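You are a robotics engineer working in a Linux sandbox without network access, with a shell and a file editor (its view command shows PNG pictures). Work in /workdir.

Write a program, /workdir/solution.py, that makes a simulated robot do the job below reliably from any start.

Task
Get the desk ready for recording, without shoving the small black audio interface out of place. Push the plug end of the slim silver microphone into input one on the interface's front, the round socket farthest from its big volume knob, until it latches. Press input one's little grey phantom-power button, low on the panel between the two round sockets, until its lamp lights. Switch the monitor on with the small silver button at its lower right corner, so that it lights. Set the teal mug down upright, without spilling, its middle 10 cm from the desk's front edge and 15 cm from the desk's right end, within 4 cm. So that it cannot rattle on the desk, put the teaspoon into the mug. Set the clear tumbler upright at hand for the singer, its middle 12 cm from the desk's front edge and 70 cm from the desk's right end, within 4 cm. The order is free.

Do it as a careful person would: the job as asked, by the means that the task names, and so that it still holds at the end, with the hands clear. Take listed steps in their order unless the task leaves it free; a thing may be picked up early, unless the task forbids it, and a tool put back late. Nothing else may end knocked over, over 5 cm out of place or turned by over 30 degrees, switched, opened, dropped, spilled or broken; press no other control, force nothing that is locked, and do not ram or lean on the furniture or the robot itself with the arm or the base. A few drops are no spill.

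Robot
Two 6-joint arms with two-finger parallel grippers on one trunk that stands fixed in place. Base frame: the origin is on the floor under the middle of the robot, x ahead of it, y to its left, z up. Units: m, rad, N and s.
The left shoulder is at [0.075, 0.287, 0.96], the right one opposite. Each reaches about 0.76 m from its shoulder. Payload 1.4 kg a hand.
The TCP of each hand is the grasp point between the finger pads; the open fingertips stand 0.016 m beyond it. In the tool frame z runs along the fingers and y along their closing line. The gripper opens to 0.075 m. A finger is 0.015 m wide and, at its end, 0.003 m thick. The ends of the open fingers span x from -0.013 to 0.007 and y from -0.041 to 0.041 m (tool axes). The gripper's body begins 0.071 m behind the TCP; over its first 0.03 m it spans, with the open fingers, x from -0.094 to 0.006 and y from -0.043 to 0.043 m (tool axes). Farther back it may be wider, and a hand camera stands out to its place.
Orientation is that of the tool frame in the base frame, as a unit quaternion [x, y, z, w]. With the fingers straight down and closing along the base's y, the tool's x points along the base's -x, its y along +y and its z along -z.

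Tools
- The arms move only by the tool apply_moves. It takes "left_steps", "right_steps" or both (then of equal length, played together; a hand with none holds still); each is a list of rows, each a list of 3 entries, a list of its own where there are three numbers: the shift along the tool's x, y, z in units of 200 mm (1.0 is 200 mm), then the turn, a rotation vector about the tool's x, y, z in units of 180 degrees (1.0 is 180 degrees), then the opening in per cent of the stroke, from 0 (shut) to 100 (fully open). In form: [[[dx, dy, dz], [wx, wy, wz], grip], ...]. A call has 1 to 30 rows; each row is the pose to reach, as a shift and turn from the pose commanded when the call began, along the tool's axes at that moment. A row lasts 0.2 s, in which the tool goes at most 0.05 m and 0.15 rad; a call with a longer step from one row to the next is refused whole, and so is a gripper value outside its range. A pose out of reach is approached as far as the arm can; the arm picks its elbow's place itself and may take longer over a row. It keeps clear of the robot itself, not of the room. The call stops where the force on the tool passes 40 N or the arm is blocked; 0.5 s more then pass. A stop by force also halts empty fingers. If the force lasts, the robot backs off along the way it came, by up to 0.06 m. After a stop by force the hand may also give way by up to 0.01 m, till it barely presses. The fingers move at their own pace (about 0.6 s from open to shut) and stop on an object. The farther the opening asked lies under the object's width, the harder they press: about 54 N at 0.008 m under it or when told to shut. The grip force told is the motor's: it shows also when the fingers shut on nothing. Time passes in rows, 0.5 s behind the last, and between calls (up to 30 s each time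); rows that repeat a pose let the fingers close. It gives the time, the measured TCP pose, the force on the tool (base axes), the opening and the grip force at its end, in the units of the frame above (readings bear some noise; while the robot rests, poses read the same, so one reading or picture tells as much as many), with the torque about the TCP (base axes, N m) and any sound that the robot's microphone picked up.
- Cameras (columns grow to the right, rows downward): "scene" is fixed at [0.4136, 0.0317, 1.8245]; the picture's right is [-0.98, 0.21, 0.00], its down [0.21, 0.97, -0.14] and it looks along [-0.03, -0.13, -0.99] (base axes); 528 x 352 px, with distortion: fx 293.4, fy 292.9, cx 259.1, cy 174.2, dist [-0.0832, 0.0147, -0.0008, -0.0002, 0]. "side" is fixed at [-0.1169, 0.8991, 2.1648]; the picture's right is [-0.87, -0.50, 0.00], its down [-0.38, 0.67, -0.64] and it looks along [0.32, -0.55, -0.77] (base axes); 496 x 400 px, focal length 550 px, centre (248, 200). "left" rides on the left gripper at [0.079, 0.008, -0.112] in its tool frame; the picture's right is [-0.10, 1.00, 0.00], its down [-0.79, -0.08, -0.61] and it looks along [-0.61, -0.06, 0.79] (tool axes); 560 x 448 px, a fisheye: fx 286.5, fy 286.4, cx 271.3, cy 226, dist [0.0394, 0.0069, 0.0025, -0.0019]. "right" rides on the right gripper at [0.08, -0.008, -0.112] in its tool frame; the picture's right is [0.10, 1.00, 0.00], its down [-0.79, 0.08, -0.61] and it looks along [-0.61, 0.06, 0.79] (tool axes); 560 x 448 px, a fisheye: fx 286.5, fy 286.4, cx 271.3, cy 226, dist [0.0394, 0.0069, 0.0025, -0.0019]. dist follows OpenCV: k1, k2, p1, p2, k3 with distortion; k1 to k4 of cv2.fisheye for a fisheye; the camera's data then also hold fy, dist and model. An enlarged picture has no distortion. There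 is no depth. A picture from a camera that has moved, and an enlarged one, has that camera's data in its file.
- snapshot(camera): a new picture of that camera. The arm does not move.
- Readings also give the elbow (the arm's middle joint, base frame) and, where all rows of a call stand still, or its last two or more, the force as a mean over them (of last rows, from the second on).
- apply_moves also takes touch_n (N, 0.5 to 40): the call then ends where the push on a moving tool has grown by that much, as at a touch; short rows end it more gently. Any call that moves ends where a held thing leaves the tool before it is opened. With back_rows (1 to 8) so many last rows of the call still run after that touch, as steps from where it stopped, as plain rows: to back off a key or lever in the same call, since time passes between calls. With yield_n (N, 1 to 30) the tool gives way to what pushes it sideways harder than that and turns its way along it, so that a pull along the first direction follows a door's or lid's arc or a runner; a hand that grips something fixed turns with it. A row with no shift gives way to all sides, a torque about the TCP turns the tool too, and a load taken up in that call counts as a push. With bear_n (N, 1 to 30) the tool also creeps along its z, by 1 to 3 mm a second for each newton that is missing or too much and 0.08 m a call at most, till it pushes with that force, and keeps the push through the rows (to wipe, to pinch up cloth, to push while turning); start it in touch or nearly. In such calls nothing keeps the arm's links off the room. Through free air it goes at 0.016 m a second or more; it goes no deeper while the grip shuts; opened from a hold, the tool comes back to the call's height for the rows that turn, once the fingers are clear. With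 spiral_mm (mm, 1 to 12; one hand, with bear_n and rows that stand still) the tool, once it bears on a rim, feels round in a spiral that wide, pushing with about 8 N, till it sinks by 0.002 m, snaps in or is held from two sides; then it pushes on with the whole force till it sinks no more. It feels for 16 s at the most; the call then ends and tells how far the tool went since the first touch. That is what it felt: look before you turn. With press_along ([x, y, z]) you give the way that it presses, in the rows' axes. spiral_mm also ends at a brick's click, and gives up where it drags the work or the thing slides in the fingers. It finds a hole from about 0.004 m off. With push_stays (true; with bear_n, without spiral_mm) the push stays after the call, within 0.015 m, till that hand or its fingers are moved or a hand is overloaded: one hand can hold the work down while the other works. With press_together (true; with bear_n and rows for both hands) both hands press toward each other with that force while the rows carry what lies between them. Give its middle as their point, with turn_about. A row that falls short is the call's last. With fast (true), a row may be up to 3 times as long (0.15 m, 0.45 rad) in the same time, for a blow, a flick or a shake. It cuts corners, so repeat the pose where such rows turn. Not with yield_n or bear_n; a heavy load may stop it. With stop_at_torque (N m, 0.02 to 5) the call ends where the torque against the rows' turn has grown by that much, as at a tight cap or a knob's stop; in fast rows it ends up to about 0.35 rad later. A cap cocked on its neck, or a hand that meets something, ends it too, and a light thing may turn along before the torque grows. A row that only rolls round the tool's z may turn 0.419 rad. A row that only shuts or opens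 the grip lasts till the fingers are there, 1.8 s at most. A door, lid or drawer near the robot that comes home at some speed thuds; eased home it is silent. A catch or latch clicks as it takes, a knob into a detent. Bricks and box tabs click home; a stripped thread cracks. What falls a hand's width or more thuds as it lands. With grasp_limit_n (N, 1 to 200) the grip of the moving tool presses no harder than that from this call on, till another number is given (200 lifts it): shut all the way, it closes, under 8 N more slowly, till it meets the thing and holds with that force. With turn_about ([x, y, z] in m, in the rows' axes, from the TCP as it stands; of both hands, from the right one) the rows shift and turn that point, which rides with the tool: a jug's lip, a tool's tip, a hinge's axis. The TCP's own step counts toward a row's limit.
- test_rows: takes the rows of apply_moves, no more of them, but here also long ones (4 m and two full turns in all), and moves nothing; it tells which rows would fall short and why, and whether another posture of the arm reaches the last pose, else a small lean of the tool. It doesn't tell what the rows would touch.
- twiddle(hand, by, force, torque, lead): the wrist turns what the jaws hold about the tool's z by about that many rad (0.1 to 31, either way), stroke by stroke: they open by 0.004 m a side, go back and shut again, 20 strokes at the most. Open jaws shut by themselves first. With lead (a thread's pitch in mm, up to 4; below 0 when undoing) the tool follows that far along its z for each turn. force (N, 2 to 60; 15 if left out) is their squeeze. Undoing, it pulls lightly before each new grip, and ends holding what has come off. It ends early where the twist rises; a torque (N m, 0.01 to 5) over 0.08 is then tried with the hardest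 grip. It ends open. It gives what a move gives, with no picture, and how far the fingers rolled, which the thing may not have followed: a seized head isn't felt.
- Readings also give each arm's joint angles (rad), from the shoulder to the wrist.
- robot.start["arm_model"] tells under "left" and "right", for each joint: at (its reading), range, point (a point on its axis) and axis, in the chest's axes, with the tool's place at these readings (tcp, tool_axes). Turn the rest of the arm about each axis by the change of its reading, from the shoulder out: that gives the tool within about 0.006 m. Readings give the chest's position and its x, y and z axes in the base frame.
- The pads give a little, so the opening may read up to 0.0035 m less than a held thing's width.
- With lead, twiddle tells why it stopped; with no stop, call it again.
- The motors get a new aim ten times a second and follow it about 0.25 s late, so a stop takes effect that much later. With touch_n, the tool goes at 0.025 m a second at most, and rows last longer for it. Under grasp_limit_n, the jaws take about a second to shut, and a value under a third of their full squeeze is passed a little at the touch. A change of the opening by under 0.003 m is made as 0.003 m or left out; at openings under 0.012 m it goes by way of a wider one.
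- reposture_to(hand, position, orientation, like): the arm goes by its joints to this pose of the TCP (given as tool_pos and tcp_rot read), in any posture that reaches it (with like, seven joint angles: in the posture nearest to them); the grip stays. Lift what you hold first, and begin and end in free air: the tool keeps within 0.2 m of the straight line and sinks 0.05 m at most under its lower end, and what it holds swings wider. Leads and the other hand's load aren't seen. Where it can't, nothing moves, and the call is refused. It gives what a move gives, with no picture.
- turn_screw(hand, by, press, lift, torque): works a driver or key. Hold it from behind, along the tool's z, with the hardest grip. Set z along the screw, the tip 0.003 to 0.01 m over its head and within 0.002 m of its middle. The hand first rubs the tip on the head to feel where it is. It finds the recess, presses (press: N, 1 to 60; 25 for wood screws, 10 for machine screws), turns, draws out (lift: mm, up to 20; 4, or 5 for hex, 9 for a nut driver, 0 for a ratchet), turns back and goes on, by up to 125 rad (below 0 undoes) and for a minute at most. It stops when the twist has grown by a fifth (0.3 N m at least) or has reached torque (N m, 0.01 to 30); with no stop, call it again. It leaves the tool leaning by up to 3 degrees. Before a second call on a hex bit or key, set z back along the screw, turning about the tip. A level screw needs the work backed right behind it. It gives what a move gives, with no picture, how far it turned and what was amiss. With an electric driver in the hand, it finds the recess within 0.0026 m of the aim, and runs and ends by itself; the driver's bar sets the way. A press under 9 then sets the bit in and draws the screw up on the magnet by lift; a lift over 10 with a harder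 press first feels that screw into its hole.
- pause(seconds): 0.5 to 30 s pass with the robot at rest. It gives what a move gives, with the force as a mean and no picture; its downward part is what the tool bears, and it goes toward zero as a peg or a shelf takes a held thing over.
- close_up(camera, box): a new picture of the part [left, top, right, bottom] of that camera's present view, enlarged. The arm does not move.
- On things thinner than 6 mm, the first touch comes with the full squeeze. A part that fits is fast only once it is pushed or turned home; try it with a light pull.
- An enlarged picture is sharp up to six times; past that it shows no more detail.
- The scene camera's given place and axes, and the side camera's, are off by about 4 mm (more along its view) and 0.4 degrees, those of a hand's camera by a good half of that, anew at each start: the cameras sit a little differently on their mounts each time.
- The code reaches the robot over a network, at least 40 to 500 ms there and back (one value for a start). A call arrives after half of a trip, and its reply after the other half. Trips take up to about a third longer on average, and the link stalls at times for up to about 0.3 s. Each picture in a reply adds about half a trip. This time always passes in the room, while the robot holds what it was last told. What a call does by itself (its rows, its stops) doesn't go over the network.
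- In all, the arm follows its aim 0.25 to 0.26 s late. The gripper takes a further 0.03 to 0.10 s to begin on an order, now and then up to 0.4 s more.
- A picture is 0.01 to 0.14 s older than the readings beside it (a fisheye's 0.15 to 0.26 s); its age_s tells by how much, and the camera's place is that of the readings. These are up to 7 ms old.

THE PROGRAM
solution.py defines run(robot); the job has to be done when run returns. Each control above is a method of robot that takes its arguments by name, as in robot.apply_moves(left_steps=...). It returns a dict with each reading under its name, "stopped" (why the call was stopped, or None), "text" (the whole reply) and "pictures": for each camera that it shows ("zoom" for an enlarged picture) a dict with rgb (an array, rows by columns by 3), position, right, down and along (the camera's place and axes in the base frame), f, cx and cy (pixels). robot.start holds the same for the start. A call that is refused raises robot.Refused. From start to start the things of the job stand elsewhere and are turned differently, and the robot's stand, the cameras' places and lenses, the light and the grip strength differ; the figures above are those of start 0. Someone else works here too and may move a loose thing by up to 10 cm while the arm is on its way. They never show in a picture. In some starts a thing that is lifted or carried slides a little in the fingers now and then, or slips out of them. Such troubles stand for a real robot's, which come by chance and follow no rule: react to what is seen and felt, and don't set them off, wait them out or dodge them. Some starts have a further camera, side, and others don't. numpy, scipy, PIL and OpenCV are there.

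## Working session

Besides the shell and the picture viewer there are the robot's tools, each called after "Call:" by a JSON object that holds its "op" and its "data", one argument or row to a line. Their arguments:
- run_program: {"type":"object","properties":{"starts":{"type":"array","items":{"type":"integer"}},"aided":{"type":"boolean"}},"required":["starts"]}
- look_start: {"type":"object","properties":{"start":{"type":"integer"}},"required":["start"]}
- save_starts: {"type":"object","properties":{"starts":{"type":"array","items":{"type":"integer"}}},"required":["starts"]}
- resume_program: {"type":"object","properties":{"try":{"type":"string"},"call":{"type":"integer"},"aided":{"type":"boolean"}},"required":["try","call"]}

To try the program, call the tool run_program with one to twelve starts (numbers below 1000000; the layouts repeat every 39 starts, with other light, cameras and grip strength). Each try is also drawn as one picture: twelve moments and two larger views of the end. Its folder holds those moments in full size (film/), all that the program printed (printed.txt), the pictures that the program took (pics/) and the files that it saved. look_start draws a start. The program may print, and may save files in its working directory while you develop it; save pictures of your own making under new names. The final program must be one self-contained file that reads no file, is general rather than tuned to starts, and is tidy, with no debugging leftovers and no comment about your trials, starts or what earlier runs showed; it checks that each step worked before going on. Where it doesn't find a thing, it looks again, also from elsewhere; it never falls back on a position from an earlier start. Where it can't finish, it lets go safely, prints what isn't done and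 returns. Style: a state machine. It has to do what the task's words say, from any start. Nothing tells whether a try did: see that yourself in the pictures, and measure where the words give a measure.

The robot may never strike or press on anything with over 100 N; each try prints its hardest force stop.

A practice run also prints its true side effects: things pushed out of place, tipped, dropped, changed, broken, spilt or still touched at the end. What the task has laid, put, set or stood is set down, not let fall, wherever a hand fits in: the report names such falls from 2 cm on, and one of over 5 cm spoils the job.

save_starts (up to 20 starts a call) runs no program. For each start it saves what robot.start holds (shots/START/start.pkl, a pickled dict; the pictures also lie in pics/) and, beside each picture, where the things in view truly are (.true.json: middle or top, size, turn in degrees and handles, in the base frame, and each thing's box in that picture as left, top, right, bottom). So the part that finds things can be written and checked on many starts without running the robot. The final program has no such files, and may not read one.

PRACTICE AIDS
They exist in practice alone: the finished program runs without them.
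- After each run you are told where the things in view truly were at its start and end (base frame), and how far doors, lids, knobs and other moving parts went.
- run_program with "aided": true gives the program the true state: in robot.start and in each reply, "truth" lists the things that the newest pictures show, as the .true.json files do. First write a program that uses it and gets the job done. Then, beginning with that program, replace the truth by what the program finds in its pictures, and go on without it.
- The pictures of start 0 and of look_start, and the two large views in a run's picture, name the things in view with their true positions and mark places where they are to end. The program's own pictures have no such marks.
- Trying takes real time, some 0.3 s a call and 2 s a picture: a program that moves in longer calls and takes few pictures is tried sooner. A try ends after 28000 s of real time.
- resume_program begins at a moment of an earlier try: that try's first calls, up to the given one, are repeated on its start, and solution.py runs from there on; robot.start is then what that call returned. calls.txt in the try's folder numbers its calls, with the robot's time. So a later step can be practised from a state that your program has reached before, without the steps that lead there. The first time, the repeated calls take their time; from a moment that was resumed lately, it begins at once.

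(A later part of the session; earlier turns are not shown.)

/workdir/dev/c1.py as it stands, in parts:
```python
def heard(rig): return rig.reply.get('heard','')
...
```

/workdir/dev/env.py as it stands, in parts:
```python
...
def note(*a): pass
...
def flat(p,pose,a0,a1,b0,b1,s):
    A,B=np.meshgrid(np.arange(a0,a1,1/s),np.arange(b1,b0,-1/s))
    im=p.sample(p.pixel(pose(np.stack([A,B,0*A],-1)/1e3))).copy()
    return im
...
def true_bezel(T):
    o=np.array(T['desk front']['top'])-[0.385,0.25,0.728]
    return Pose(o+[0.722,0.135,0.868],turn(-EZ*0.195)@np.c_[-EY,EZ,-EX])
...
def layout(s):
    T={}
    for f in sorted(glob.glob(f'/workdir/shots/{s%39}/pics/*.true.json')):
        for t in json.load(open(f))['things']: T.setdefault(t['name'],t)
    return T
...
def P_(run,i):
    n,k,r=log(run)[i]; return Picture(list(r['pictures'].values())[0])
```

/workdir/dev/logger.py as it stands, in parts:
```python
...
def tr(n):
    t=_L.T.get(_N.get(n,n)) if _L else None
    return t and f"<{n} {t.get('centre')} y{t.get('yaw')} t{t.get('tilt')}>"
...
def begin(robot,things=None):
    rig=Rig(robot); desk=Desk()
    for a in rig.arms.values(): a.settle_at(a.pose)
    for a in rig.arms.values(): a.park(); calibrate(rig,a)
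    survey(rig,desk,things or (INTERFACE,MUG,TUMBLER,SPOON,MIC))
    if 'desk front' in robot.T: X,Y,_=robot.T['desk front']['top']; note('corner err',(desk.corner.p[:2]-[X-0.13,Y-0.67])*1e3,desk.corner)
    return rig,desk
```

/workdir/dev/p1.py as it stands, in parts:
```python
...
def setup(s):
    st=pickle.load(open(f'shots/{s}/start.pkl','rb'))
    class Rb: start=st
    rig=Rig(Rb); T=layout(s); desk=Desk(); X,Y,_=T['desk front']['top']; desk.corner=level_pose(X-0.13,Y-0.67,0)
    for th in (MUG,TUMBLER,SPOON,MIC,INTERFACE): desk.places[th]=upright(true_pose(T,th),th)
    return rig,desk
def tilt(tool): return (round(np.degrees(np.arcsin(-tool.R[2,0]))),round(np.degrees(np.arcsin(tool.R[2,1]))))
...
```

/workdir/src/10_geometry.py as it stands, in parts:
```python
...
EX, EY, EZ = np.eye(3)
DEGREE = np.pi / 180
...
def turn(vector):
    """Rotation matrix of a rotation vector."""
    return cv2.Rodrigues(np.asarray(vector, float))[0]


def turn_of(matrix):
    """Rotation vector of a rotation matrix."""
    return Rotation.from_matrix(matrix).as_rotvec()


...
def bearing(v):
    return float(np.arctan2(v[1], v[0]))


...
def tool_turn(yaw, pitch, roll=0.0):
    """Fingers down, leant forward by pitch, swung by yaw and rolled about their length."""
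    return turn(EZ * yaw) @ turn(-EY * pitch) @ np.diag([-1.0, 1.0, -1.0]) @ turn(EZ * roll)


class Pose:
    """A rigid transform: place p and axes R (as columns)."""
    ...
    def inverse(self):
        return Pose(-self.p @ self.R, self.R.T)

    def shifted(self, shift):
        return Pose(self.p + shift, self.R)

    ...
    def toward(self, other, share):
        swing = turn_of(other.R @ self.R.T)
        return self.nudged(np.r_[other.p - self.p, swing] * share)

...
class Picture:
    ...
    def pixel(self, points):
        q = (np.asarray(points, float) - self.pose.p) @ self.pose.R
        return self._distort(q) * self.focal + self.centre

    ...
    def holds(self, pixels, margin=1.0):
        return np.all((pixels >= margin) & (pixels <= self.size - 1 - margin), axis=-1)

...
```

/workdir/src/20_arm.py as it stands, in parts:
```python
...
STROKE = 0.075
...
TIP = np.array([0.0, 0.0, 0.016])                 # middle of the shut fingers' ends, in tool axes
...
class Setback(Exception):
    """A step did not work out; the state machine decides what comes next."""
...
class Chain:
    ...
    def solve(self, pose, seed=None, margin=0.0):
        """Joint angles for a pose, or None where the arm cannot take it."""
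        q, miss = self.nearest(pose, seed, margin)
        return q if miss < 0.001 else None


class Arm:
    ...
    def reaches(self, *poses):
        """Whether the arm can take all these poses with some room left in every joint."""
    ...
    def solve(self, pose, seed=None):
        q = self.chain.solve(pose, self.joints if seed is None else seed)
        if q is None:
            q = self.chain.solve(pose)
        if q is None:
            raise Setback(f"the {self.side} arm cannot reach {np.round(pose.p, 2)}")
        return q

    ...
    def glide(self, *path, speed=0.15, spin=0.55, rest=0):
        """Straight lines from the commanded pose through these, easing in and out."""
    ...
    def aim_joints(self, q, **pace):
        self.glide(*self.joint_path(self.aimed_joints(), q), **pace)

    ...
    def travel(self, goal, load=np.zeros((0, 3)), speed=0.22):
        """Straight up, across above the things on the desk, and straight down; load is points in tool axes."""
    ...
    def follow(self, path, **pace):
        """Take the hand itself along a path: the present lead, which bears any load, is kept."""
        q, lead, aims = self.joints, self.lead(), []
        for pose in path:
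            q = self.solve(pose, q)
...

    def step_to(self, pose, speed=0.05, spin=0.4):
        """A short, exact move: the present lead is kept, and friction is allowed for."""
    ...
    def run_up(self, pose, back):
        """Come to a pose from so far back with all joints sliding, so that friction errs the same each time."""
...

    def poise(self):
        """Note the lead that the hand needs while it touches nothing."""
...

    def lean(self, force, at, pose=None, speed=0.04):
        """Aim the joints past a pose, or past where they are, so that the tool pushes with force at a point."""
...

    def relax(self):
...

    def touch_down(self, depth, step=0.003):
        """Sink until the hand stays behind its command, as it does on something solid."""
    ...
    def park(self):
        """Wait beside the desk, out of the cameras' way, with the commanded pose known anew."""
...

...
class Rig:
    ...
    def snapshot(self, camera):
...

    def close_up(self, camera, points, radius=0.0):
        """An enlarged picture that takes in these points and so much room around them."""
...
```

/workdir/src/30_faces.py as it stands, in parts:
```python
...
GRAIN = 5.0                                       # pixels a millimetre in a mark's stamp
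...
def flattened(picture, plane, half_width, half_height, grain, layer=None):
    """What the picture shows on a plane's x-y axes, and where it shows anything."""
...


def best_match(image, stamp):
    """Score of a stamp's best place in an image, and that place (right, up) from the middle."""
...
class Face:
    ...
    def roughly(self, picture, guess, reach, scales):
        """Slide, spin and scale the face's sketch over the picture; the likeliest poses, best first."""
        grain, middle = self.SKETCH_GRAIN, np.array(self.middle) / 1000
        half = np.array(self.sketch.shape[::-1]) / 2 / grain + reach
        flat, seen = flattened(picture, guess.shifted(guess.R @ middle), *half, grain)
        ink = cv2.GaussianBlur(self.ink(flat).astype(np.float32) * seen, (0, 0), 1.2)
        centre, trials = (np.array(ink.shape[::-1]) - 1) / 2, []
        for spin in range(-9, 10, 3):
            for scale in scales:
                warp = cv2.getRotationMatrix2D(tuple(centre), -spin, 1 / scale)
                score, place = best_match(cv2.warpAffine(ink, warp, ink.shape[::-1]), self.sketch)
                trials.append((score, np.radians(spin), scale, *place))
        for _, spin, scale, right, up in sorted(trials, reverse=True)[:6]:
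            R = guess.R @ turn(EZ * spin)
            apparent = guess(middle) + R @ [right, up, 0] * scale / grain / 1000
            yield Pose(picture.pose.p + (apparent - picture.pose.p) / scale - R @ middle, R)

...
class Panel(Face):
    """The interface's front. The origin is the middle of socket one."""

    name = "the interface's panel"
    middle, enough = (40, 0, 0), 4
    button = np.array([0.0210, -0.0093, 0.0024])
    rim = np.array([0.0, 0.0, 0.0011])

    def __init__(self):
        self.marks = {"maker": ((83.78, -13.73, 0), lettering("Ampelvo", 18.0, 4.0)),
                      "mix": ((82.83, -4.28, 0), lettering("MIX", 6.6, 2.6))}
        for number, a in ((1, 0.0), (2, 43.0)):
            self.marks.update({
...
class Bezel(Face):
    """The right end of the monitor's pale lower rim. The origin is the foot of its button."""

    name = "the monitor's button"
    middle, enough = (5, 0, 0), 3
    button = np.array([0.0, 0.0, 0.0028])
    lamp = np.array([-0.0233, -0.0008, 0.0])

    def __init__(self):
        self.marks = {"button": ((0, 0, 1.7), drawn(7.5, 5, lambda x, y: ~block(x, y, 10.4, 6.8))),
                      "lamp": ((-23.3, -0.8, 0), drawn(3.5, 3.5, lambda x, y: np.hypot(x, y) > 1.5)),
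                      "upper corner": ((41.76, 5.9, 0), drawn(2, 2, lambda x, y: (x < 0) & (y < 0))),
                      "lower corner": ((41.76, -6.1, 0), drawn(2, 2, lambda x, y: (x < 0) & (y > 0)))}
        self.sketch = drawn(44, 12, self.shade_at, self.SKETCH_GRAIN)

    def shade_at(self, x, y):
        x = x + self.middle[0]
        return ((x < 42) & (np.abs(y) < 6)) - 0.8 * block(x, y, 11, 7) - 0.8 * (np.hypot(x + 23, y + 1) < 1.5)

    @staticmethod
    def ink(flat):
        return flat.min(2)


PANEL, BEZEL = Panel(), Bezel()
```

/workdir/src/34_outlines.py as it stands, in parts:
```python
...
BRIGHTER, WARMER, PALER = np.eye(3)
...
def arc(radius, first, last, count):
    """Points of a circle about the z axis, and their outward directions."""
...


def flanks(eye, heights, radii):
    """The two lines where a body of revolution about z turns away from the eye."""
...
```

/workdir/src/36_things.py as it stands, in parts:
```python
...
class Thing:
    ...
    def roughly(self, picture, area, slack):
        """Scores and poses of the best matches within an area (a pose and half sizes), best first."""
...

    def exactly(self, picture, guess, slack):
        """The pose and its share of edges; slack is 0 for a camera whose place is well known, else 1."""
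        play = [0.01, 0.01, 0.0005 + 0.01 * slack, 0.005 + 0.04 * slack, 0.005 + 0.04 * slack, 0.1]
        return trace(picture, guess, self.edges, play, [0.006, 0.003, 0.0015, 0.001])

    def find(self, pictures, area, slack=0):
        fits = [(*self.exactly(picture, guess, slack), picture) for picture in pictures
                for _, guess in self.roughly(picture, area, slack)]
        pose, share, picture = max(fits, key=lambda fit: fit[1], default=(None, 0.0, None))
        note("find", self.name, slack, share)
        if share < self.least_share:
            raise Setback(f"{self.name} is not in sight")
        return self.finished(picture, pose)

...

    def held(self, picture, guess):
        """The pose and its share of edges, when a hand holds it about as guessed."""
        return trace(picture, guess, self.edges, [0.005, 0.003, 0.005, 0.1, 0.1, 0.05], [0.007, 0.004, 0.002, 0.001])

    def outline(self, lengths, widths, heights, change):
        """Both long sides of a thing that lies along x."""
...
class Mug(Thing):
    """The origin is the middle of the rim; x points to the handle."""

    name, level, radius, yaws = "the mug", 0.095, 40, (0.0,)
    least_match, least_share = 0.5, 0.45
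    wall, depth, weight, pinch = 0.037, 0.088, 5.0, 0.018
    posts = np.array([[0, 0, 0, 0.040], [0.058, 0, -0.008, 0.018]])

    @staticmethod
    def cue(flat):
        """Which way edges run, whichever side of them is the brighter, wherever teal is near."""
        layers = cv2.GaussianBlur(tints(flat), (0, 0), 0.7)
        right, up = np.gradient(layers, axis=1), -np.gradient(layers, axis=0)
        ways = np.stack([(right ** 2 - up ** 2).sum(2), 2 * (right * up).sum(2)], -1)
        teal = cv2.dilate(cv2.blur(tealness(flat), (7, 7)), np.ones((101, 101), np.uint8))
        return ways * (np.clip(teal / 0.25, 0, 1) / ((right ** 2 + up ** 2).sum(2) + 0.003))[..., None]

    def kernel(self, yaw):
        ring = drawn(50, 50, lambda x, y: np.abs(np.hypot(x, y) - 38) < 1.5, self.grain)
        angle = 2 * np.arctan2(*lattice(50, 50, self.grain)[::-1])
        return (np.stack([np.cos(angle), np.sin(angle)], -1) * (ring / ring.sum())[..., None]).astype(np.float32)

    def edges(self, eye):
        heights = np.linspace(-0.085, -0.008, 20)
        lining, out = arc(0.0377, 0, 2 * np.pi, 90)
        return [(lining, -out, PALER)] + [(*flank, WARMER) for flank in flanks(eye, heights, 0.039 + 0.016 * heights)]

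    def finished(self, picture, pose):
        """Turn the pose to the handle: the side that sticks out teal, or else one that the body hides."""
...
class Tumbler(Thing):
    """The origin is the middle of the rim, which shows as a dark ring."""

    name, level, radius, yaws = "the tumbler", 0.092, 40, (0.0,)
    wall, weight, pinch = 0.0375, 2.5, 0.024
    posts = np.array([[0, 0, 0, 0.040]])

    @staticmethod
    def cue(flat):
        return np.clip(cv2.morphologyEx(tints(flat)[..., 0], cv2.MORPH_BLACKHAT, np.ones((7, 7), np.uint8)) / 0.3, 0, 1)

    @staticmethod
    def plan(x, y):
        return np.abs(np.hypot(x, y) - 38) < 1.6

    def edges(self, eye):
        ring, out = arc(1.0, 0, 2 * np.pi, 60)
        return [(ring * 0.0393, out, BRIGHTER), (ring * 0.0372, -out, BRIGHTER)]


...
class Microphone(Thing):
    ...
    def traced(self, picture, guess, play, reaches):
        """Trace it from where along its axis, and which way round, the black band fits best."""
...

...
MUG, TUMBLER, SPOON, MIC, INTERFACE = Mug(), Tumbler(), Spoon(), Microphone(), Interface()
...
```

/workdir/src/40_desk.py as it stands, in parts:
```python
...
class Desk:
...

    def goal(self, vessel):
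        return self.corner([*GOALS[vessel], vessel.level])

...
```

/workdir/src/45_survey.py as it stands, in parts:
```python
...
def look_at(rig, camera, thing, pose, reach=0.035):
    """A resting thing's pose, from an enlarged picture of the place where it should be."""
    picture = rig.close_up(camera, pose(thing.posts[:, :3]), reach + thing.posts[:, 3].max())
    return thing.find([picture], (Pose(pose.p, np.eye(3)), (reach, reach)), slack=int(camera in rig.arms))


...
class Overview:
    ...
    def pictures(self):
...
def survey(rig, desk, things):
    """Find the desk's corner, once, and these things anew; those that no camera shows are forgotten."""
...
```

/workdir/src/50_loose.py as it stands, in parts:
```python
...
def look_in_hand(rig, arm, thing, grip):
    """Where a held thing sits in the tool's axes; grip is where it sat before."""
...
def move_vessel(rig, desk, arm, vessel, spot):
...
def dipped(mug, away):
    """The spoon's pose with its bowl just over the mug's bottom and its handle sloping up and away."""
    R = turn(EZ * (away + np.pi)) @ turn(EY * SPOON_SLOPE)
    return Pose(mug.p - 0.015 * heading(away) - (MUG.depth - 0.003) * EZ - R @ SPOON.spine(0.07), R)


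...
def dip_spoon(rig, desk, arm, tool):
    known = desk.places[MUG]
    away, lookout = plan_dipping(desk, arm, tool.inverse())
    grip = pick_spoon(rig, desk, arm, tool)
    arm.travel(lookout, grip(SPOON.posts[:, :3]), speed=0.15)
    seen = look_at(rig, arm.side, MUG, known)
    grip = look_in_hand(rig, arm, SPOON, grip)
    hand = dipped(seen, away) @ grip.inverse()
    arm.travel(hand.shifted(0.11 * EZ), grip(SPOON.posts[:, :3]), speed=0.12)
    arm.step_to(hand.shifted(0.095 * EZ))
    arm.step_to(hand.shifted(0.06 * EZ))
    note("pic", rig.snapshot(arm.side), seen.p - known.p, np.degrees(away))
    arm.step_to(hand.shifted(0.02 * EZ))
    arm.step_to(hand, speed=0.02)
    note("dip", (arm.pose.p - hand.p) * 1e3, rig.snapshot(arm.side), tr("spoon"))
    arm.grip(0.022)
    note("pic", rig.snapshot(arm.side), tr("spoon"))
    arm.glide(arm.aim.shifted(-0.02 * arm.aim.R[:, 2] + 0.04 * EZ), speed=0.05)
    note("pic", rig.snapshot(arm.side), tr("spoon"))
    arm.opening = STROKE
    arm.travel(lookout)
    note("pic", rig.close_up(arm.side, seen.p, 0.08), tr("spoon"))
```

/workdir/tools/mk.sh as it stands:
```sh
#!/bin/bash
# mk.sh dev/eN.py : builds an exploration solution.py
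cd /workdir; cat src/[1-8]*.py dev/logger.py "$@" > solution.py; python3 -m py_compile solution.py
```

```bash
cd /workdir && python3 - <<'E'
p='src/36_things.py'; s=open(p).read()
s=s.replace('''        heights = np.linspace(-0.085, -0.008, 20)
        lining, out = arc(0.0377, 0, 2 * np.pi, 90)
        return [(lining, -out, PALER)] + [(*flank, WARMER) for flank in flanks(eye, heights, 0.039 + 0.016 * heights)]
''','''        heights = np.linspace(-0.085, -0.008, 20)
        lining, out = arc(0.0383, 0, 2 * np.pi, 90)
        sides = flanks(eye, heights, 0.0398 + 0.016 * heights) if np.hypot(*eye[:2]) > 0.1 else ()
        return [(lining, -out, PALER)] + [(*flank, WARMER) for flank in sides]
''')
s=s.replace("[(ring * 0.0393, out, BRIGHTER), (ring * 0.0372, -out, BRIGHTER)]","[(ring * 0.0399, out, BRIGHTER), (ring * 0.0373, -out, BRIGHTER)]")
s=s.replace("wall, depth, weight, pinch = 0.037, 0.088","wall, depth, weight, pinch = 0.0375, 0.089").replace("wall, weight, pinch = 0.0375,","wall, weight, pinch = 0.038,")
s=s.replace('''    def find(self, pictures, area, slack=0):
        fits = [(*self.exactly(picture, guess, slack), picture) for picture in pictures
                for _, guess in self.roughly(picture, area, slack)]
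        pose, share, picture = max(fits, key=lambda fit: fit[1], default=(None, 0.0, None))
''','''    def find(self, picture, guess, reach, slack):
        """Its pose, which is at most so far from the guess."""
        area = Pose(guess.p, np.eye(3)), (reach, reach)
        starts = [guess] + [pose for _, pose in self.roughly(picture, area, slack)]
        pose, share = max((self.exactly(picture, start, slack) for start in starts), key=lambda fit: fit[1])
''')
s=s.replace('''    def exactly(self, picture, guess, slack):
        return guess, 1.0 if np.all(picture.holds(picture.pixel(guess(arc(0.12, 0, 6, 12)[0])))) else 0.6
''','''    def find(self, picture, guess, reach, slack):
        for _, pose in self.roughly(picture, (Pose(guess.p, np.eye(3)), (reach, reach)), slack):
            return pose
        raise Setback(f"{self.name} is not in sight")
''')
s=s.replace('''    def exactly(self, picture, guess, slack):
        play = [0.01, 0.01, 0.0005 + 0.01 * slack, 0.2,''','''    def held(self, picture, guess):
        return self.traced(picture, guess, [0.006, 0.002, 0.004, 0.2, 0.05, 0.02], [0.005, 0.003, 0.0015, 0.001, 0.001])

    def exactly(self, picture, guess, slack):
        play = [0.01, 0.01, 0.0005 + 0.01 * slack, 0.2,''')
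open(p,'w').write(s)
p='src/45_survey.py'; s=open(p).read()
s=s.replace("thing.find([picture], (Pose(pose.p, np.eye(3)), (reach, reach)), slack=int(camera in rig.arms))","thing.find(picture, pose, reach, slack=int(camera in rig.arms))")
open(p,'w').write(s)
p='src/50_loose.py'; s=open(p).read()
s=s.replace("(MUG.depth - 0.003) * EZ","MUG.depth * EZ")
s=s.replace('''    note("pic", rig.snapshot(arm.side), seen.p - known.p, np.degrees(away))\n''','').replace('''    note("pic", rig.snapshot(arm.side), tr("spoon"))\n''','').replace('''note("dip", (arm.pose.p - hand.p) * 1e3, rig.snapshot(arm.side), tr("spoon"))''','''note("dip", (arm.pose.p - hand.p) * 1e3, seen.p - known.p, rig.snapshot(arm.side), tr("spoon"))''')
open(p,'w').write(s)
E
cat > src/60_buttons.py <<'E'


# ---------------------------------------------------------------- buttons

PHANTOM_OPENING = 0.055


class Fingering:
    """How a hand meets a face's button: its turn, and the point of it that touches, in tool axes."""

    def __init__(self, face, R, tip):
        self.face, self.R, self.tip = face, R, np.asarray(tip, float)

    def at(self, pose, gap):
        """The tool's pose with that point so far before the button of a face at a pose."""
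        return Pose(pose(self.face.button + gap * EZ) - self.R @ self.tip, self.R)


def look_at_face(rig, arm, face, pose, reach=25, spread=0.15, play=0.05):
    picture = rig.close_up(arm.side, pose(np.array(face.middle) / 1000), face.extent + reach / 2000)
    return face.find(picture, pose, reach, spread, play), picture


def press(rig, arm, fingering, pose, forces):
    """Close in on a button by sight, lean on it till it clicks and draw straight back. Gives the clicks heard."""
    face = fingering.face
    for gap in (0.02, 0.01):
        arm.step_to(fingering.at(pose, gap))
        pose = look_at_face(rig, arm, face, pose, 10, 0.07)[0]
        note("gap", (pose.inverse()(arm.pose(fingering.tip)) - face.button) * 1e3)
    out, rig.heard = pose.R[:, 2], ""
    arm.poise()
    try:
        arm.run_up(fingering.at(pose, 0.002), 0.01 * out)
        for force in forces:
            arm.lean(-force * out, arm.pose(fingering.tip), fingering.at(pose, -0.001), speed=0.01)
            note("press", force, (pose.inverse()(arm.pose(fingering.tip)) - face.button) * 1e3, rig.heard.strip())
            if "click" in rig.heard:
                break
    finally:
        arm.aim_joints(arm.solve(arm.pose.shifted(0.008 * out)) + arm.free_lead, speed=0.05)
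        arm.glide(arm.aim.shifted(0.025 * out), speed=0.05, rest=1)
    return rig.heard.count("click")


def phantom_fingering(panel):
    """The open hand lies on its side and presses with its lower finger, which passes under the gain knob."""
    R = tool_turn(bearing(-panel.R[:, 2]) - 14 * DEGREE, 65 * DEGREE, -90 * DEGREE)
    return Fingering(PANEL, R, [0.0015, PHANTOM_OPENING / 2 + 0.0015, TIP[2]])


def press_phantom(rig, desk):
    """Gives the clicks heard."""
    arm, panel = rig.left, desk.panel()
    fingering = phantom_fingering(panel)
    arm.opening = PHANTOM_OPENING
    arm.travel(fingering.at(panel, 0.045).shifted(0.02 * EZ))
    panel = look_at_face(rig, arm, PANEL, panel, 35, 0.2, 0.15)[0]
    clicks = press(rig, arm, fingering, panel, (0, 0.7, 1.4, 2, 2.6, 3.2, 4))
    note("pic", look_at_face(rig, arm, PANEL, panel, 10, 0.07)[1], tr("box"))
    return clicks


def find_bezel(rig, desk, arm):
    """Look along the back of the desk for the monitor's lower right corner."""
    upright_face = desk.corner.R @ np.c_[-EY, EZ, -EX]
    for along, height in ((0.58, 0.15), (0.78, 0.15), (0.58, 0.25), (0.38, 0.15)):
        wall = Pose(desk.corner([0.45, along, height]), upright_face)
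        lookout = Pose(desk.corner([0.24, along, height + 0.04]), desk.corner.R @ tool_turn(0, 55 * DEGREE))
        if not arm.reaches(lookout):
            continue
        arm.travel(lookout)
        picture = rig.close_up(arm.side, wall([[-0.17, -0.1, 0], [0.17, 0.1, 0]]))
        for guess in list(BEZEL.roughly(picture, wall, 130, np.exp(np.linspace(-0.3, 0.3, 9))))[:3]:
            with suppress(Setback):
                return look_at_face(rig, arm, BEZEL, Pose(guess.p, upright_face), 15, 0.14, 0.1)[0]
    raise Setback(f"{BEZEL.name} is not in sight")


def monitor_fingering(arm, bezel):
    for pitch in range(65, 95, 3):
        R = tool_turn(bearing(-bezel.R[:, 2]), pitch * DEGREE)
        fingering = Fingering(BEZEL, R, TIP - [0.003, 0, 0])
        if arm.reaches(fingering.at(bezel, -0.01), fingering.at(bezel, 0.06)):
            return fingering
    raise Setback(f"{BEZEL.name} is out of reach")


def switch_monitor_on(rig, desk):
    arm = rig.left
    arm.opening = STROKE
    bezel = find_bezel(rig, desk, arm)
    note("bezel", bezel.p - desk.corner.p, np.degrees(turn_of(bezel.R @ np.c_[-EY, EZ, -EX].T)))
    fingering = monitor_fingering(arm, bezel)
    arm.opening = 0.0
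    arm.follow([fingering.at(bezel, 0.06)], speed=0.12, rest=2)
    bezel, picture = look_at_face(rig, arm, BEZEL, bezel, play=0.1)
    note("bezel", bezel.p - desk.corner.p, np.degrees(turn_of(bezel.R @ np.c_[-EY, EZ, -EX].T)), BEZEL.glow(picture, bezel))
    press(rig, arm, fingering, bezel, (0, 1, 2, 3, 4))
    bezel, picture = look_at_face(rig, arm, BEZEL, bezel)
    note("glow", BEZEL.glow(picture, bezel))
    arm.glide(arm.aim.shifted(0.08 * bezel.R[:, 2]))
E
cat > src/65_plugging.py <<'E'


# ---------------------------------------------------------------- plugging the microphone in

MIC_OPENING = 0.045
MIC_GRIP = Pose([0.022, 0, 0.008], tool_turn(0, 35 * DEGREE))      # the tool's pose in the lying microphone's axes
SEATED = -0.0122                                                   # gap of the plug's end once it is home
AIMS = np.array([(-0.8, -0.2), (-1.6, -0.2), (-0.8, -1), (-2.4, -0.2), (-0.8, 0.6), (0.3, -0.2)]) / 1000     # up, left


def steady_interface(rig, desk):
    """Press on the lid behind input one with the right hand, so that the interface cannot slide."""
    arm, spot = rig.right, desk.panel()([0.03, 0.0215, -0.048])
    for pitch in range(30, 65, 5):
        R = tool_turn(62 * DEGREE, pitch * DEGREE)
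        pose = Pose(spot - R @ TIP, R)
        if arm.reaches(pose.shifted([0.01, 0.01, 0.04])):
            break
    arm.opening = 0.0
    arm.travel(pose.shifted(0.045 * EZ))
    arm.glide(pose.shifted(0.03 * EZ), speed=0.03, rest=2)
    arm.touch_down(0.056, 0.004)
    note("touch", (arm.pose(TIP) - spot) * 1e3, pitch)
    for force in (3, 8, 13):
        arm.lean(-force * EZ, arm.pose(TIP))
        note("hold", force, (arm.pose(TIP) - spot) * 1e3)
    note("held", rig.close_up("scene", spot, 0.1), tr("box"))


def release_interface(rig):
    rig.right.relax()
    rig.right.glide(rig.right.aim.shifted(0.05 * EZ), speed=0.06)


def plug_pose(panel, gap, aside=(0.0, 0.0)):
    """The microphone's pose with its plug's end so far before socket one, and its slot toward the latch."""
    return panel @ Pose([-aside[1], aside[0], gap], np.c_[EY, -EX, EZ]) @ MIC.END.inverse()


def pick_microphone(rig, desk, arm):
    """Grip it and lift it a little. Gives its pose in the tool's axes."""
    seen = desk.places[MIC]

    def hand(rise):
        return (Pose(seen.p, turn(EZ * bearing(seen.R[:, 0]))) @ MIC_GRIP).shifted(rise * EZ)

    arm.opening = MIC_OPENING
    arm.travel(hand(0.065))
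    for reach, rise in ((0.035, 0.025), (0.012, 0.0)):
        seen = look_at(rig, arm.side, MIC, seen, reach)
        note("mic", seen.p - desk.places[MIC].p, np.degrees(turn_of(seen.R)))
        arm.step_to(hand(rise))
    grip = arm.pose.inverse() @ seen
    arm.grip(0.0, grasp_limit_n=200)
    arm.glide(arm.aim.shifted(0.025 * EZ), speed=0.05, rest=1)
    return look_in_hand(rig, arm, MIC, grip)


class Plugging:
    """Keeps track of the panel and of the held microphone, both seen in the same pictures."""

    def __init__(self, rig, arm, panel, grip):
        self.rig, self.arm, self.panel, self.grip = rig, arm, panel, grip

    @property
    def plug(self):
        return self.arm.pose @ self.grip @ MIC.END

    def measure(self, reach=15, spread=0.07, play=0.03):
        """Look anew. Gives where the plug's end is: up, left and out from the socket's middle."""
        points = np.vstack([self.panel([[0.095, 0, 0], [-0.02, 0.02, 0]]), self.plug([0, 0, 0.11])])
        picture = self.rig.close_up(self.arm.side, points, reach / 1200)
        self.panel = PANEL.find(picture, self.panel, reach, spread, play)
        pose, share = MIC.held(picture, self.arm.pose @ self.grip)
        if share < MIC.least_held_share:
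            raise Setback("the microphone is not in the hand")
        self.grip = self.arm.pose.inverse() @ pose
        right, up, out = self.panel.inverse()(self.plug.p)
        note("plug", np.array([up, -right, out]) * 1e3, np.degrees(turn_of(plug_pose(self.panel, 0).R.T @ pose.R)).round(0), share, tr("box"))
        return np.array([up, -right, out])

    def hand(self, gap, aside=(0.0, 0.0)):
        return plug_pose(self.panel, gap, aside) @ self.grip.inverse()

    def push(self, force):
        """Push along the socket's axis, turning the microphone into line about its plug's end."""
        lined_up = Pose(self.plug.p, (plug_pose(self.panel, 0) @ MIC.END).R) @ (self.grip @ MIC.END).inverse()
        self.arm.lean(-force * self.panel.R[:, 2], self.plug.p, lined_up)

    def enter(self):
        """Try aims around the socket's middle until the plug sinks in under a light push."""
        for aside in AIMS:
            self.arm.run_up(self.hand(-0.003, aside), 0.01 * self.panel.R[:, 2])
            self.arm.lean(-3 * self.panel.R[:, 2], self.plug.p)
            if self.measure()[2] < -0.0045:
                return
            self.arm.relax()
        raise Setback("the plug does not find the socket")

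    def latch(self):
        self.rig.heard = ""
        for force in (4, 5, 6, 7, 8, 10, 12):
            self.push(force)
            note("push", force)
            if "snap" in self.rig.heard or force > 6 and self.measure()[2] < SEATED:
                break
        self.measure()
        self.push(-3)
        home = self.measure()[2] < SEATED
        self.arm.relax()
        if not home:
            raise Setback("the plug has not latched")


def plug_microphone(rig, desk):
    arm = rig.left
    grip = pick_microphone(rig, desk, arm)
    job = Plugging(rig, arm, desk.panel(), grip)
    arm.follow([arm.pose.toward(job.hand(0.06), 0.5).shifted(0.01 * EZ), job.hand(0.045).shifted(0.008 * EZ)], speed=0.08, rest=2)
    job.measure(30, 0.15, 0.15)
    for gap in (0.02, 0.008):
        arm.step_to(job.hand(gap))
        job.measure()
    arm.poise()
    job.enter()
    job.latch()
    arm.grip(0.04)
    arm.glide(arm.aim.shifted(0.035 * EZ + 0.01 * job.panel.R[:, 2]), speed=0.05, rest=1)
    note("pic", rig.close_up(arm.side, job.panel([0.03, 0, 0.02]), 0.07), tr("mic"), tr("box"))
E
python3 - <<'E'
p='/workdir/src/40_desk.py'; s=open(p).read()
s=s.replace('''    def goal(self, vessel):''','''    def panel(self):
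        return self.places[INTERFACE] @ INTERFACE.SOCKET

    def goal(self, vessel):''')
open(p,'w').write(s)
p='/workdir/src/30_faces.py'; s=open(p).read()
s=s.replace("middle, enough = (40, 0, 0), 4","middle, extent, enough = (40, 0, 0), 0.055, 4").replace("middle, enough = (5, 0, 0), 3","middle, extent, enough = (5, 0, 0), 0.042, 3")
s=s.replace('''    @staticmethod
    def ink(flat):
        return flat.min(2)
''','''    @staticmethod
    def ink(flat):
        return flat.min(2)

    def glow(self, picture, pose):
        """How bright the lamp is, as a share of the rim beside it."""
        lamp, beside = (flattened(picture, pose.shifted(pose.R @ (self.lamp + [x, 0, 0])), 0.7, 0.7, GRAIN)[0]
                        for x in (0.0, 0.006))
        return float(lamp[..., 1].mean() / beside[..., 1].mean())
''')
open(p,'w').write(s)
E
cat > dev/e20.py <<'E'
def main(robot):
    rig,desk=begin(robot); L,R=rig.left,rig.right
    steady_interface(rig,desk); note('clicks',press_phantom(rig,desk)); plug_microphone(rig,desk); L.park(); release_interface(rig); R.park()
    survey(rig,desk,(INTERFACE,)); note(tr('box'),tr('mic')); del desk.places[MIC]
    move_vessel(rig,desk,L,TUMBLER,desk.goal(TUMBLER)); L.park(); desk.places[TUMBLER].p=desk.goal(TUMBLER); survey(rig,desk,(TUMBLER,)); note(desk.goal(TUMBLER))
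    switch_monitor_on(rig,desk); L.park()
E
tools/mk.sh dev/e20.py; cat > dev/t.py <<'E'
exec(open('dev/p1.py').read().split("if __name__")[0])
for s in (0,11,19,9):
    rig,desk=setup(s); B=true_bezel(layout(s))
    try: f=monitor_fingering(rig.left,B); print(s,B.p,tilt(f.at(B,0)))
    except Setback as e: print(s,B.p,e)
E
python3 dev/t.py
```

```text
0 [0.722 0.135 0.868] (65, 0)
11 [0.822 0.135 0.868] (86, 0)
19 [0.822 0.135 0.868] (86, 0)
9 [0.672 0.135 0.868] (65, 0)
```

Call:
{"op": "run_program", "data": {
  "starts": [0],
  "aided": true
}}

```text
start 0: the program ran to its end; ended at 232 s after 141 calls; force stops 0; side effects: none; picture: runs/030_start0/film.png
truly, at the start (base frame, m): audio interface middle [0.555, -0.057, 0.761], turned -84.0 degrees; mug middle [0.394, -0.339, 0.775], turned 103.0 degrees; desk front top [0.385, 0.25, 0.728], turned -90.0 degrees; teaspoon middle [0.336, -0.147, 0.735], turned 14.0 degrees; tumbler middle [0.449, 0.307, 0.774], turned -91.0 degrees; condenser microphone middle [0.332, 0.2, 0.738], turned -90.0 degrees; input one gain knob middle [0.48, 0.003, 0.78], turned to 0.0 degrees (shut 0.0, open 270.0); input two gain knob middle [0.484, -0.04, 0.781], turned to 0.0 degrees (shut 0.0, open 270.0); monitor mix knob middle [0.487, -0.059, 0.78], turned to 135.0 degrees (shut 0.0, open 270.0); main volume knob middle [0.492, -0.129, 0.776], turned to 45.0 degrees (shut 0.0, open 270.0); memory card middle [0.546, 0.182, 0.729], turned -78.0 degrees; headphone volume knob middle [0.497, -0.158, 0.783], turned to 0.0 degrees (shut 0.0, open 270.0); headphone plug middle [0.502, -0.158, 0.755], turned -84.0 degrees
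truly, at the end (base frame, m): audio interface middle [0.547, -0.054, 0.751], turned -86.0 degrees; mug middle [0.394, -0.339, 0.775], turned 103.0 degrees; desk front top [0.385, 0.25, 0.728], turned -90.0 degrees; teaspoon middle [0.336, -0.147, 0.735], turned 14.0 degrees; tumbler middle [0.369, 0.279, 0.774], turned -88.0 degrees; input one gain knob middle [0.472, 0.009, 0.759], turned to 0.0 degrees (shut 0.0, open 270.0); main volume knob middle [0.48, -0.124, 0.754], turned to 45.0 degrees (shut 0.0, open 270.0); condenser microphone middle [0.408, 0.026, 0.751], turned -86.0 degrees; headphone volume knob middle [0.483, -0.153, 0.762], turned to 0.0 degrees (shut 0.0, open 270.0); headphone plug middle [0.494, -0.162, 0.742], turned -86.0 degrees; memory card middle [0.546, 0.182, 0.729], turned -78.0 degrees; right speaker power switch middle [0.72, -0.133, 1.109], turned to -11.0 degrees (shut -11.0, open 11.0); usb stick middle [0.629, 0.178, 0.732], turned -105.0 degrees; headphone cord middle [0.771, -0.113, 0.731]; keypad zero key middle [0.583, 0.284, 0.736], slid to -0.0 (shut 0.0, open 0.002); wooden speaker stand middle [0.852, -0.067, 0.805], turned -100.0 degrees
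truly, parts that move: input one gain knob turns from 0 (shut) to 270 (open) degrees: 0 at the start, 0 to 0 on the way, 0 at the end; input two gain knob turns from 0 (shut) to 270 (open) degrees: 0 at the start, 0 to 0 on the way, 0 at the end; monitor mix knob turns from 0 (shut) to 270 (open) degrees: 135 at the start, 135 to 135 on the way, 135 at the end; main volume knob turns from 0 (shut) to 270 (open) degrees: 45 at the start, 45 to 45 on the way, 45 at the end; headphone volume knob turns from 0 (shut) to 270 (open) degrees: 0 at the start, 0 to 0 on the way, 0 at the end; monitor power button slides from 0 (shut) to 2 (open) mm: -0 at the start, -0 to -0 on the way, -0 at the end; right speaker power switch turns from -11 (shut) to 11 (open) degrees: -11 at the start, -11 to -11 on the way, -11 at the end; enter key slides from 0 (shut) to 2 (open) mm: -0 at the start, -0 to -0 on the way, -0 at the end
rig,desk); L.park()
    ~~~~~~~~~~~~~~~~~^^^^^^^^^^
  File "solution.py", line 1518, in switch_monitor_on
    bezel = find_bezel(rig, desk, arm)
  File "solution.py", line 1503, in find_bezel
    raise Setback(f"{BEZEL.name} is not in sight")
<run_path>.Setback: the monitor's button is not in sight
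```

```bash
cd /workdir && cat runs/030_start0/notes.txt | grep -v '^ *[~^]' | grep -v ' find \| cal ' | cut -c1-170
```

```text
#18 t23 survey scene interface [ 0.552 -0.058  0.778]y6 err [-2.5 -0.5] 0
#19 t23 survey scene mug [ 0.398 -0.357  0.823]y104 err [0.002 0.814] 1
#20 t23 survey scene tumbler [0.449 0.308 0.82 ]y0 err [-0.018 1.311] 0
#21 t23 survey scene teaspoon [ 0.336 -0.147  0.735]y14 err [-0.065 0.285] 0
#22 t23 survey scene microphone [0.332 0.201 0.738]y-0 err [-0.329 1.493] 0
#22 t23 corner err [-1.7 1.8] [ 0.253 -0.418  0.728]y0
#36 t57 touch [5.8 3.1 5.5] 30
#37 t58 hold 3 [ 1.3 4.6 -0. ]
#38 t61 hold 8 [-1.1 4.3 -2.7]
#39 t63 hold 13 [-2.7 4.3 -4.1]
#40 t63 held  <box [0.55, -0.054, 0.762] y-85.0 t90>
#45 t75 gap [ 5.7 1.8 16.9]
#47 t77 gap [-0.5 -0.1 10.3]
#50 t83   ! click  ['glide', 'aim_joints', 'lean', 'press']
#50 t83 press 0 [0.205 0.959 0.054] click
#53 t86 pic  <box [0.55, -0.054, 0.762] y-85.0 t90>
#53 t86 clicks 1
#57 t95 mic [ 0.003 -0.001 -0.003] [ 9.4 1. -0.2]
#59 t99 mic [ 0.003 -0.001 -0.002] [ 9.8 0.8 -0.1]
#63 t105 held the microphone 0.89 [ 1.6 0.2 -1.2] [ 1. -0. 1.] 0.0184
#65 t110 plug [14.9 -4.1 44.3] [ 6. -0. -0.] 0.911 <box [0.55, -0.053, 0.762] y-85.0 t90>
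#67 t112 plug [-0.4 -0.2 24.7] [1. 0. 0.] 0.936 <box [0.55, -0.053, 0.762] y-85.0 t90>
#69 t114 plug [ 0.9 -2.8 4.8] [-0. -0. -0.] 0.93 <box [0.55, -0.053, 0.762] y-85.0 t90>
#73 t120 plug [ 0.3 0.4 -5.2] [-0. 0. 0.] 0.919 <box [0.55, -0.053, 0.763] y-85.0 t90>
#74 t122 push 4
#75 t124   ! snap  ['glide', 'aim_joints', 'lean', 'push']
#75 t124 push 5
#76 t124 plug [ -0.4 -0.2 -13.1] [-0. -0. 0.] 0.914 <box [0.549, -0.053, 0.763] y-85.0 t90>
#78 t128 plug [ -0.4 -0.2 -13. ] [-0. -0. -0.] 0.92 <box [0.55, -0.053, 0.762] y-85.0 t90>
#82 t134 pic  <mic [0.409, 0.023, 0.753] y-85.0 t90> <box [0.55, -0.053, 0.762] y-85.0 t90>
#94 t161 survey scene interface [ 0.542 -0.053  0.778]y4 err [-4.5 1.5] 0
#94 t161 <box [0.547, -0.054, 0.751] y-86.0 t90> <mic [0.408, 0.026, 0.751] y-86.0 t90>
#101 t175 pinch [-0.2 -0.4 -0.1] [ 0.001 -0.002 -0.002]
#103 t179 lean [0.449 0.667 0.362] 0.005
#104 t181 lift [ 1.1 -2.3 20.1]
#105 t183 lift [-1.4 1.2 19.6]
#106 t183 held the tumbler 0.72 [ 0.2 -1. -0.5] [-0. -0. -0.] 0.005
#108 t186 held the tumbler 0.78 [ 0. -1.1 -0.5] [-0. 0. -0.] 0.005
#110 t191 down [-1.6 -0.6 0.1]
#117 t204 survey scene tumbler [0.369 0.28  0.82 ]y1 err [-0.149 1.431] 1
#117 t204 [0.373 0.282 0.82 ]
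Traceback (most recent call last):
  File "solution.py", line 1706, in run
    try: main(_L)
  File "solution.py", line 1723, in main
    switch_monitor_on(rig,desk); L.park()
  File "solution.py", line 1518, in switch_monitor_on
    bezel = find_bezel(rig, desk, arm)
  File "solution.py", line 1503, in find_bezel
    raise Setback(f"{BEZEL.name} is not in sight")
<run_path>.Setback: the monitor's button is not in sight

#141 t229 end real 287 cpu 18.3
```

```bash
cd /workdir && python3 tools/pics.py 4 330 030:find_bezel
```

```text
16
```

View /workdir/view/a.png

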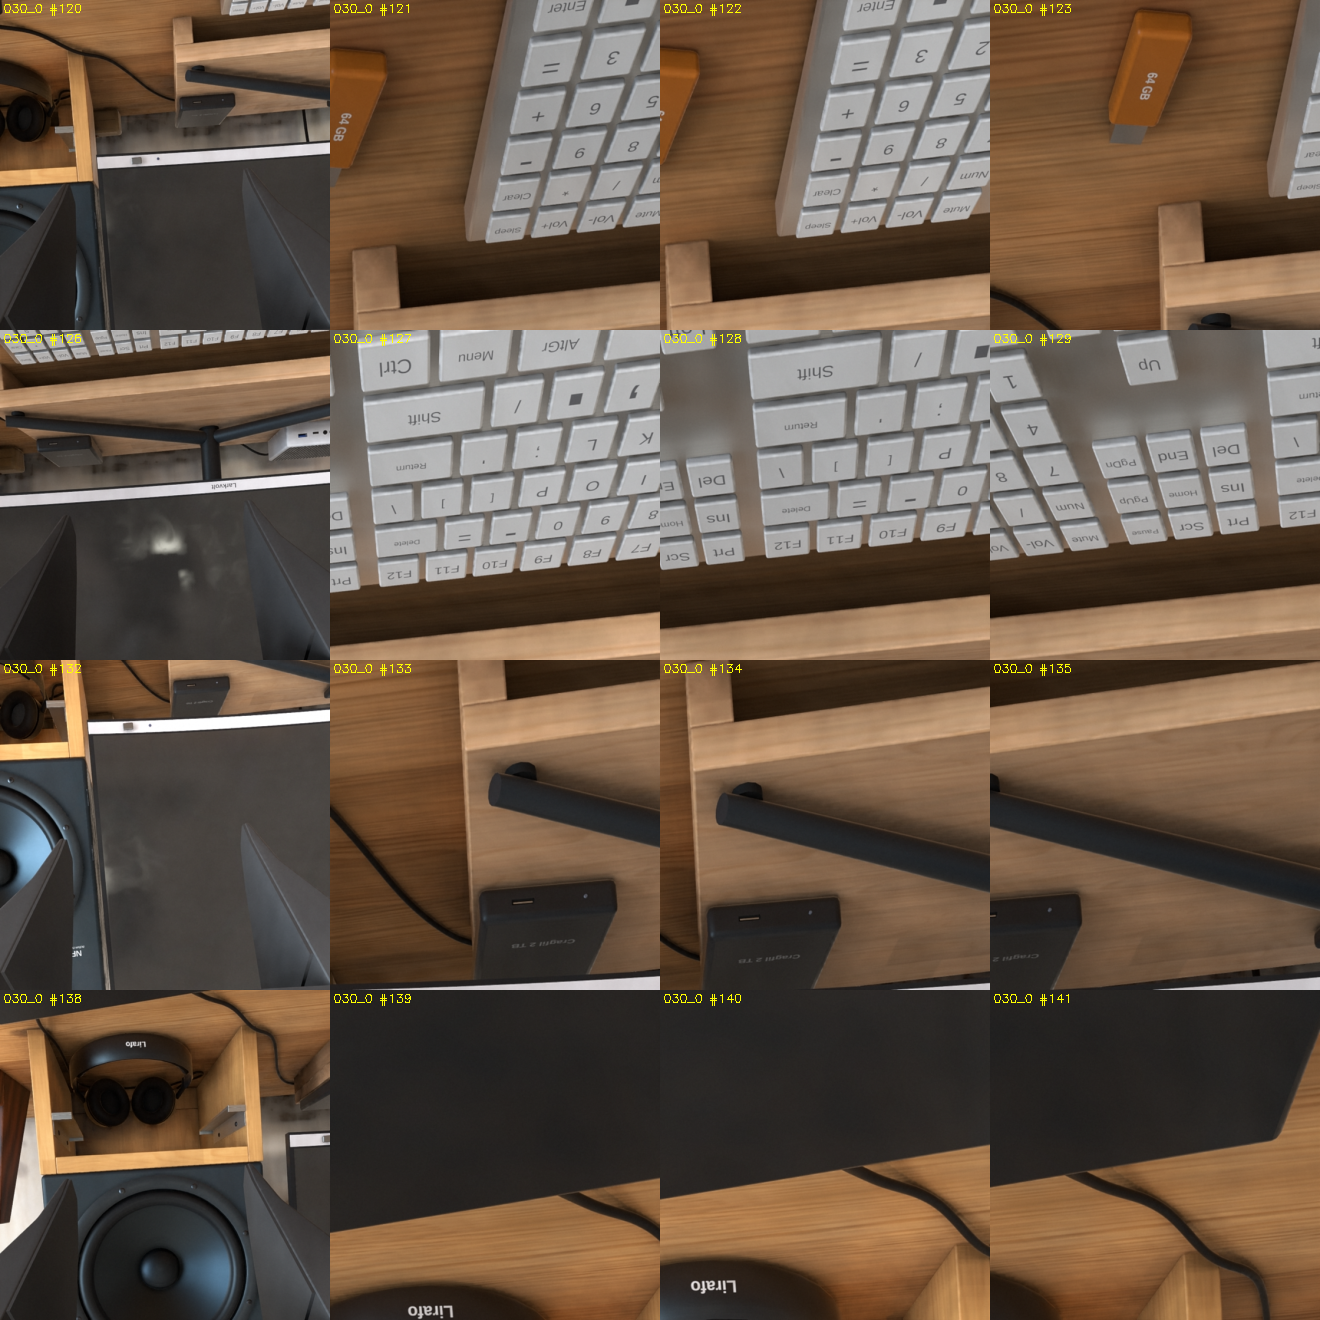

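```bash
cd /workdir && python3 - <<'E'
p='src/30_faces.py'; s=open(p).read()
s=s.replace('''        ink = cv2.GaussianBlur(self.ink(flat).astype(np.float32) * seen, (0, 0), 1.2)
''','''        ink = cv2.GaussianBlur(self.ink(flat).astype(np.float32) * seen, (0, 0), 1.2)
        ink += 4 * (np.indices(ink.shape).sum(0) % 2)          # keeps blank parts from matching anything
''')
s=s.replace("score, place = best_match(cv2.warpAffine(ink, warp, ink.shape[::-1]), self.sketch)","score, place = best_match(cv2.warpAffine(ink, warp, ink.shape[::-1], borderMode=cv2.BORDER_REFLECT), self.sketch)")
open(p,'w').write(s)
E
cat > dev/t.py <<'E'
exec(open('dev/env.py').read())
U=np.c_[-EY,EZ,-EX]
for i,(al,h) in ((120,(.58,.15)),(132,(.58,.25)),(126,(.78,.15))):
    p=P_('030_start0',i); wall=Pose([0.253+.45,-.418+al,.728+h],U); t=time.time()
    G=list(BEZEL.roughly(p,wall,130,np.exp(np.linspace(-0.3,0.3,9)))); print(i,[g.p.round(3) for g in G[:4]],time.time()-t)
    for g in G[:2]:
        P=BEZEL.exactly(p,g,U,0.15); print(P and (P.p,np.degrees(turn_of(P.R@U.T)),BEZEL.glow(p,P)))
E
python3 dev/t.py
```

```text
120 [array([0.73 , 0.136, 0.863]), array([0.703, 0.14 , 0.867]), array([0.73 , 0.136, 0.863]), array([0.703, 0.14 , 0.867])] 0.5178072452545166
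(array([0.7243, 0.1367, 0.8636]), array([  0.1148,   1.4485, -10.7642]), 0.3887056414922657)
(array([0.7243, 0.1367, 0.8636]), array([  0.1152,   1.4515, -10.763 ]), 0.388648771610555)
132 [array([0.73 , 0.137, 0.862]), array([0.703, 0.141, 0.873]), array([0.703, 0.141, 0.873]), array([0.73 , 0.137, 0.862])] 0.4874250888824463
(array([0.7228, 0.1382, 0.8645]), array([  0.5619,   4.6401, -10.5685]), 0.45023490095413377)
(array([0.7228, 0.1382, 0.8645]), array([  0.5727,   4.6931, -10.5556]), 0.45023490095413377)
126 [array([0.703, 0.24 , 0.867]), array([0.703, 0.24 , 0.867]), array([0.759, 0.376, 0.862]), array([0.678, 0.253, 0.871])] 0.5513360500335693
None
None
```

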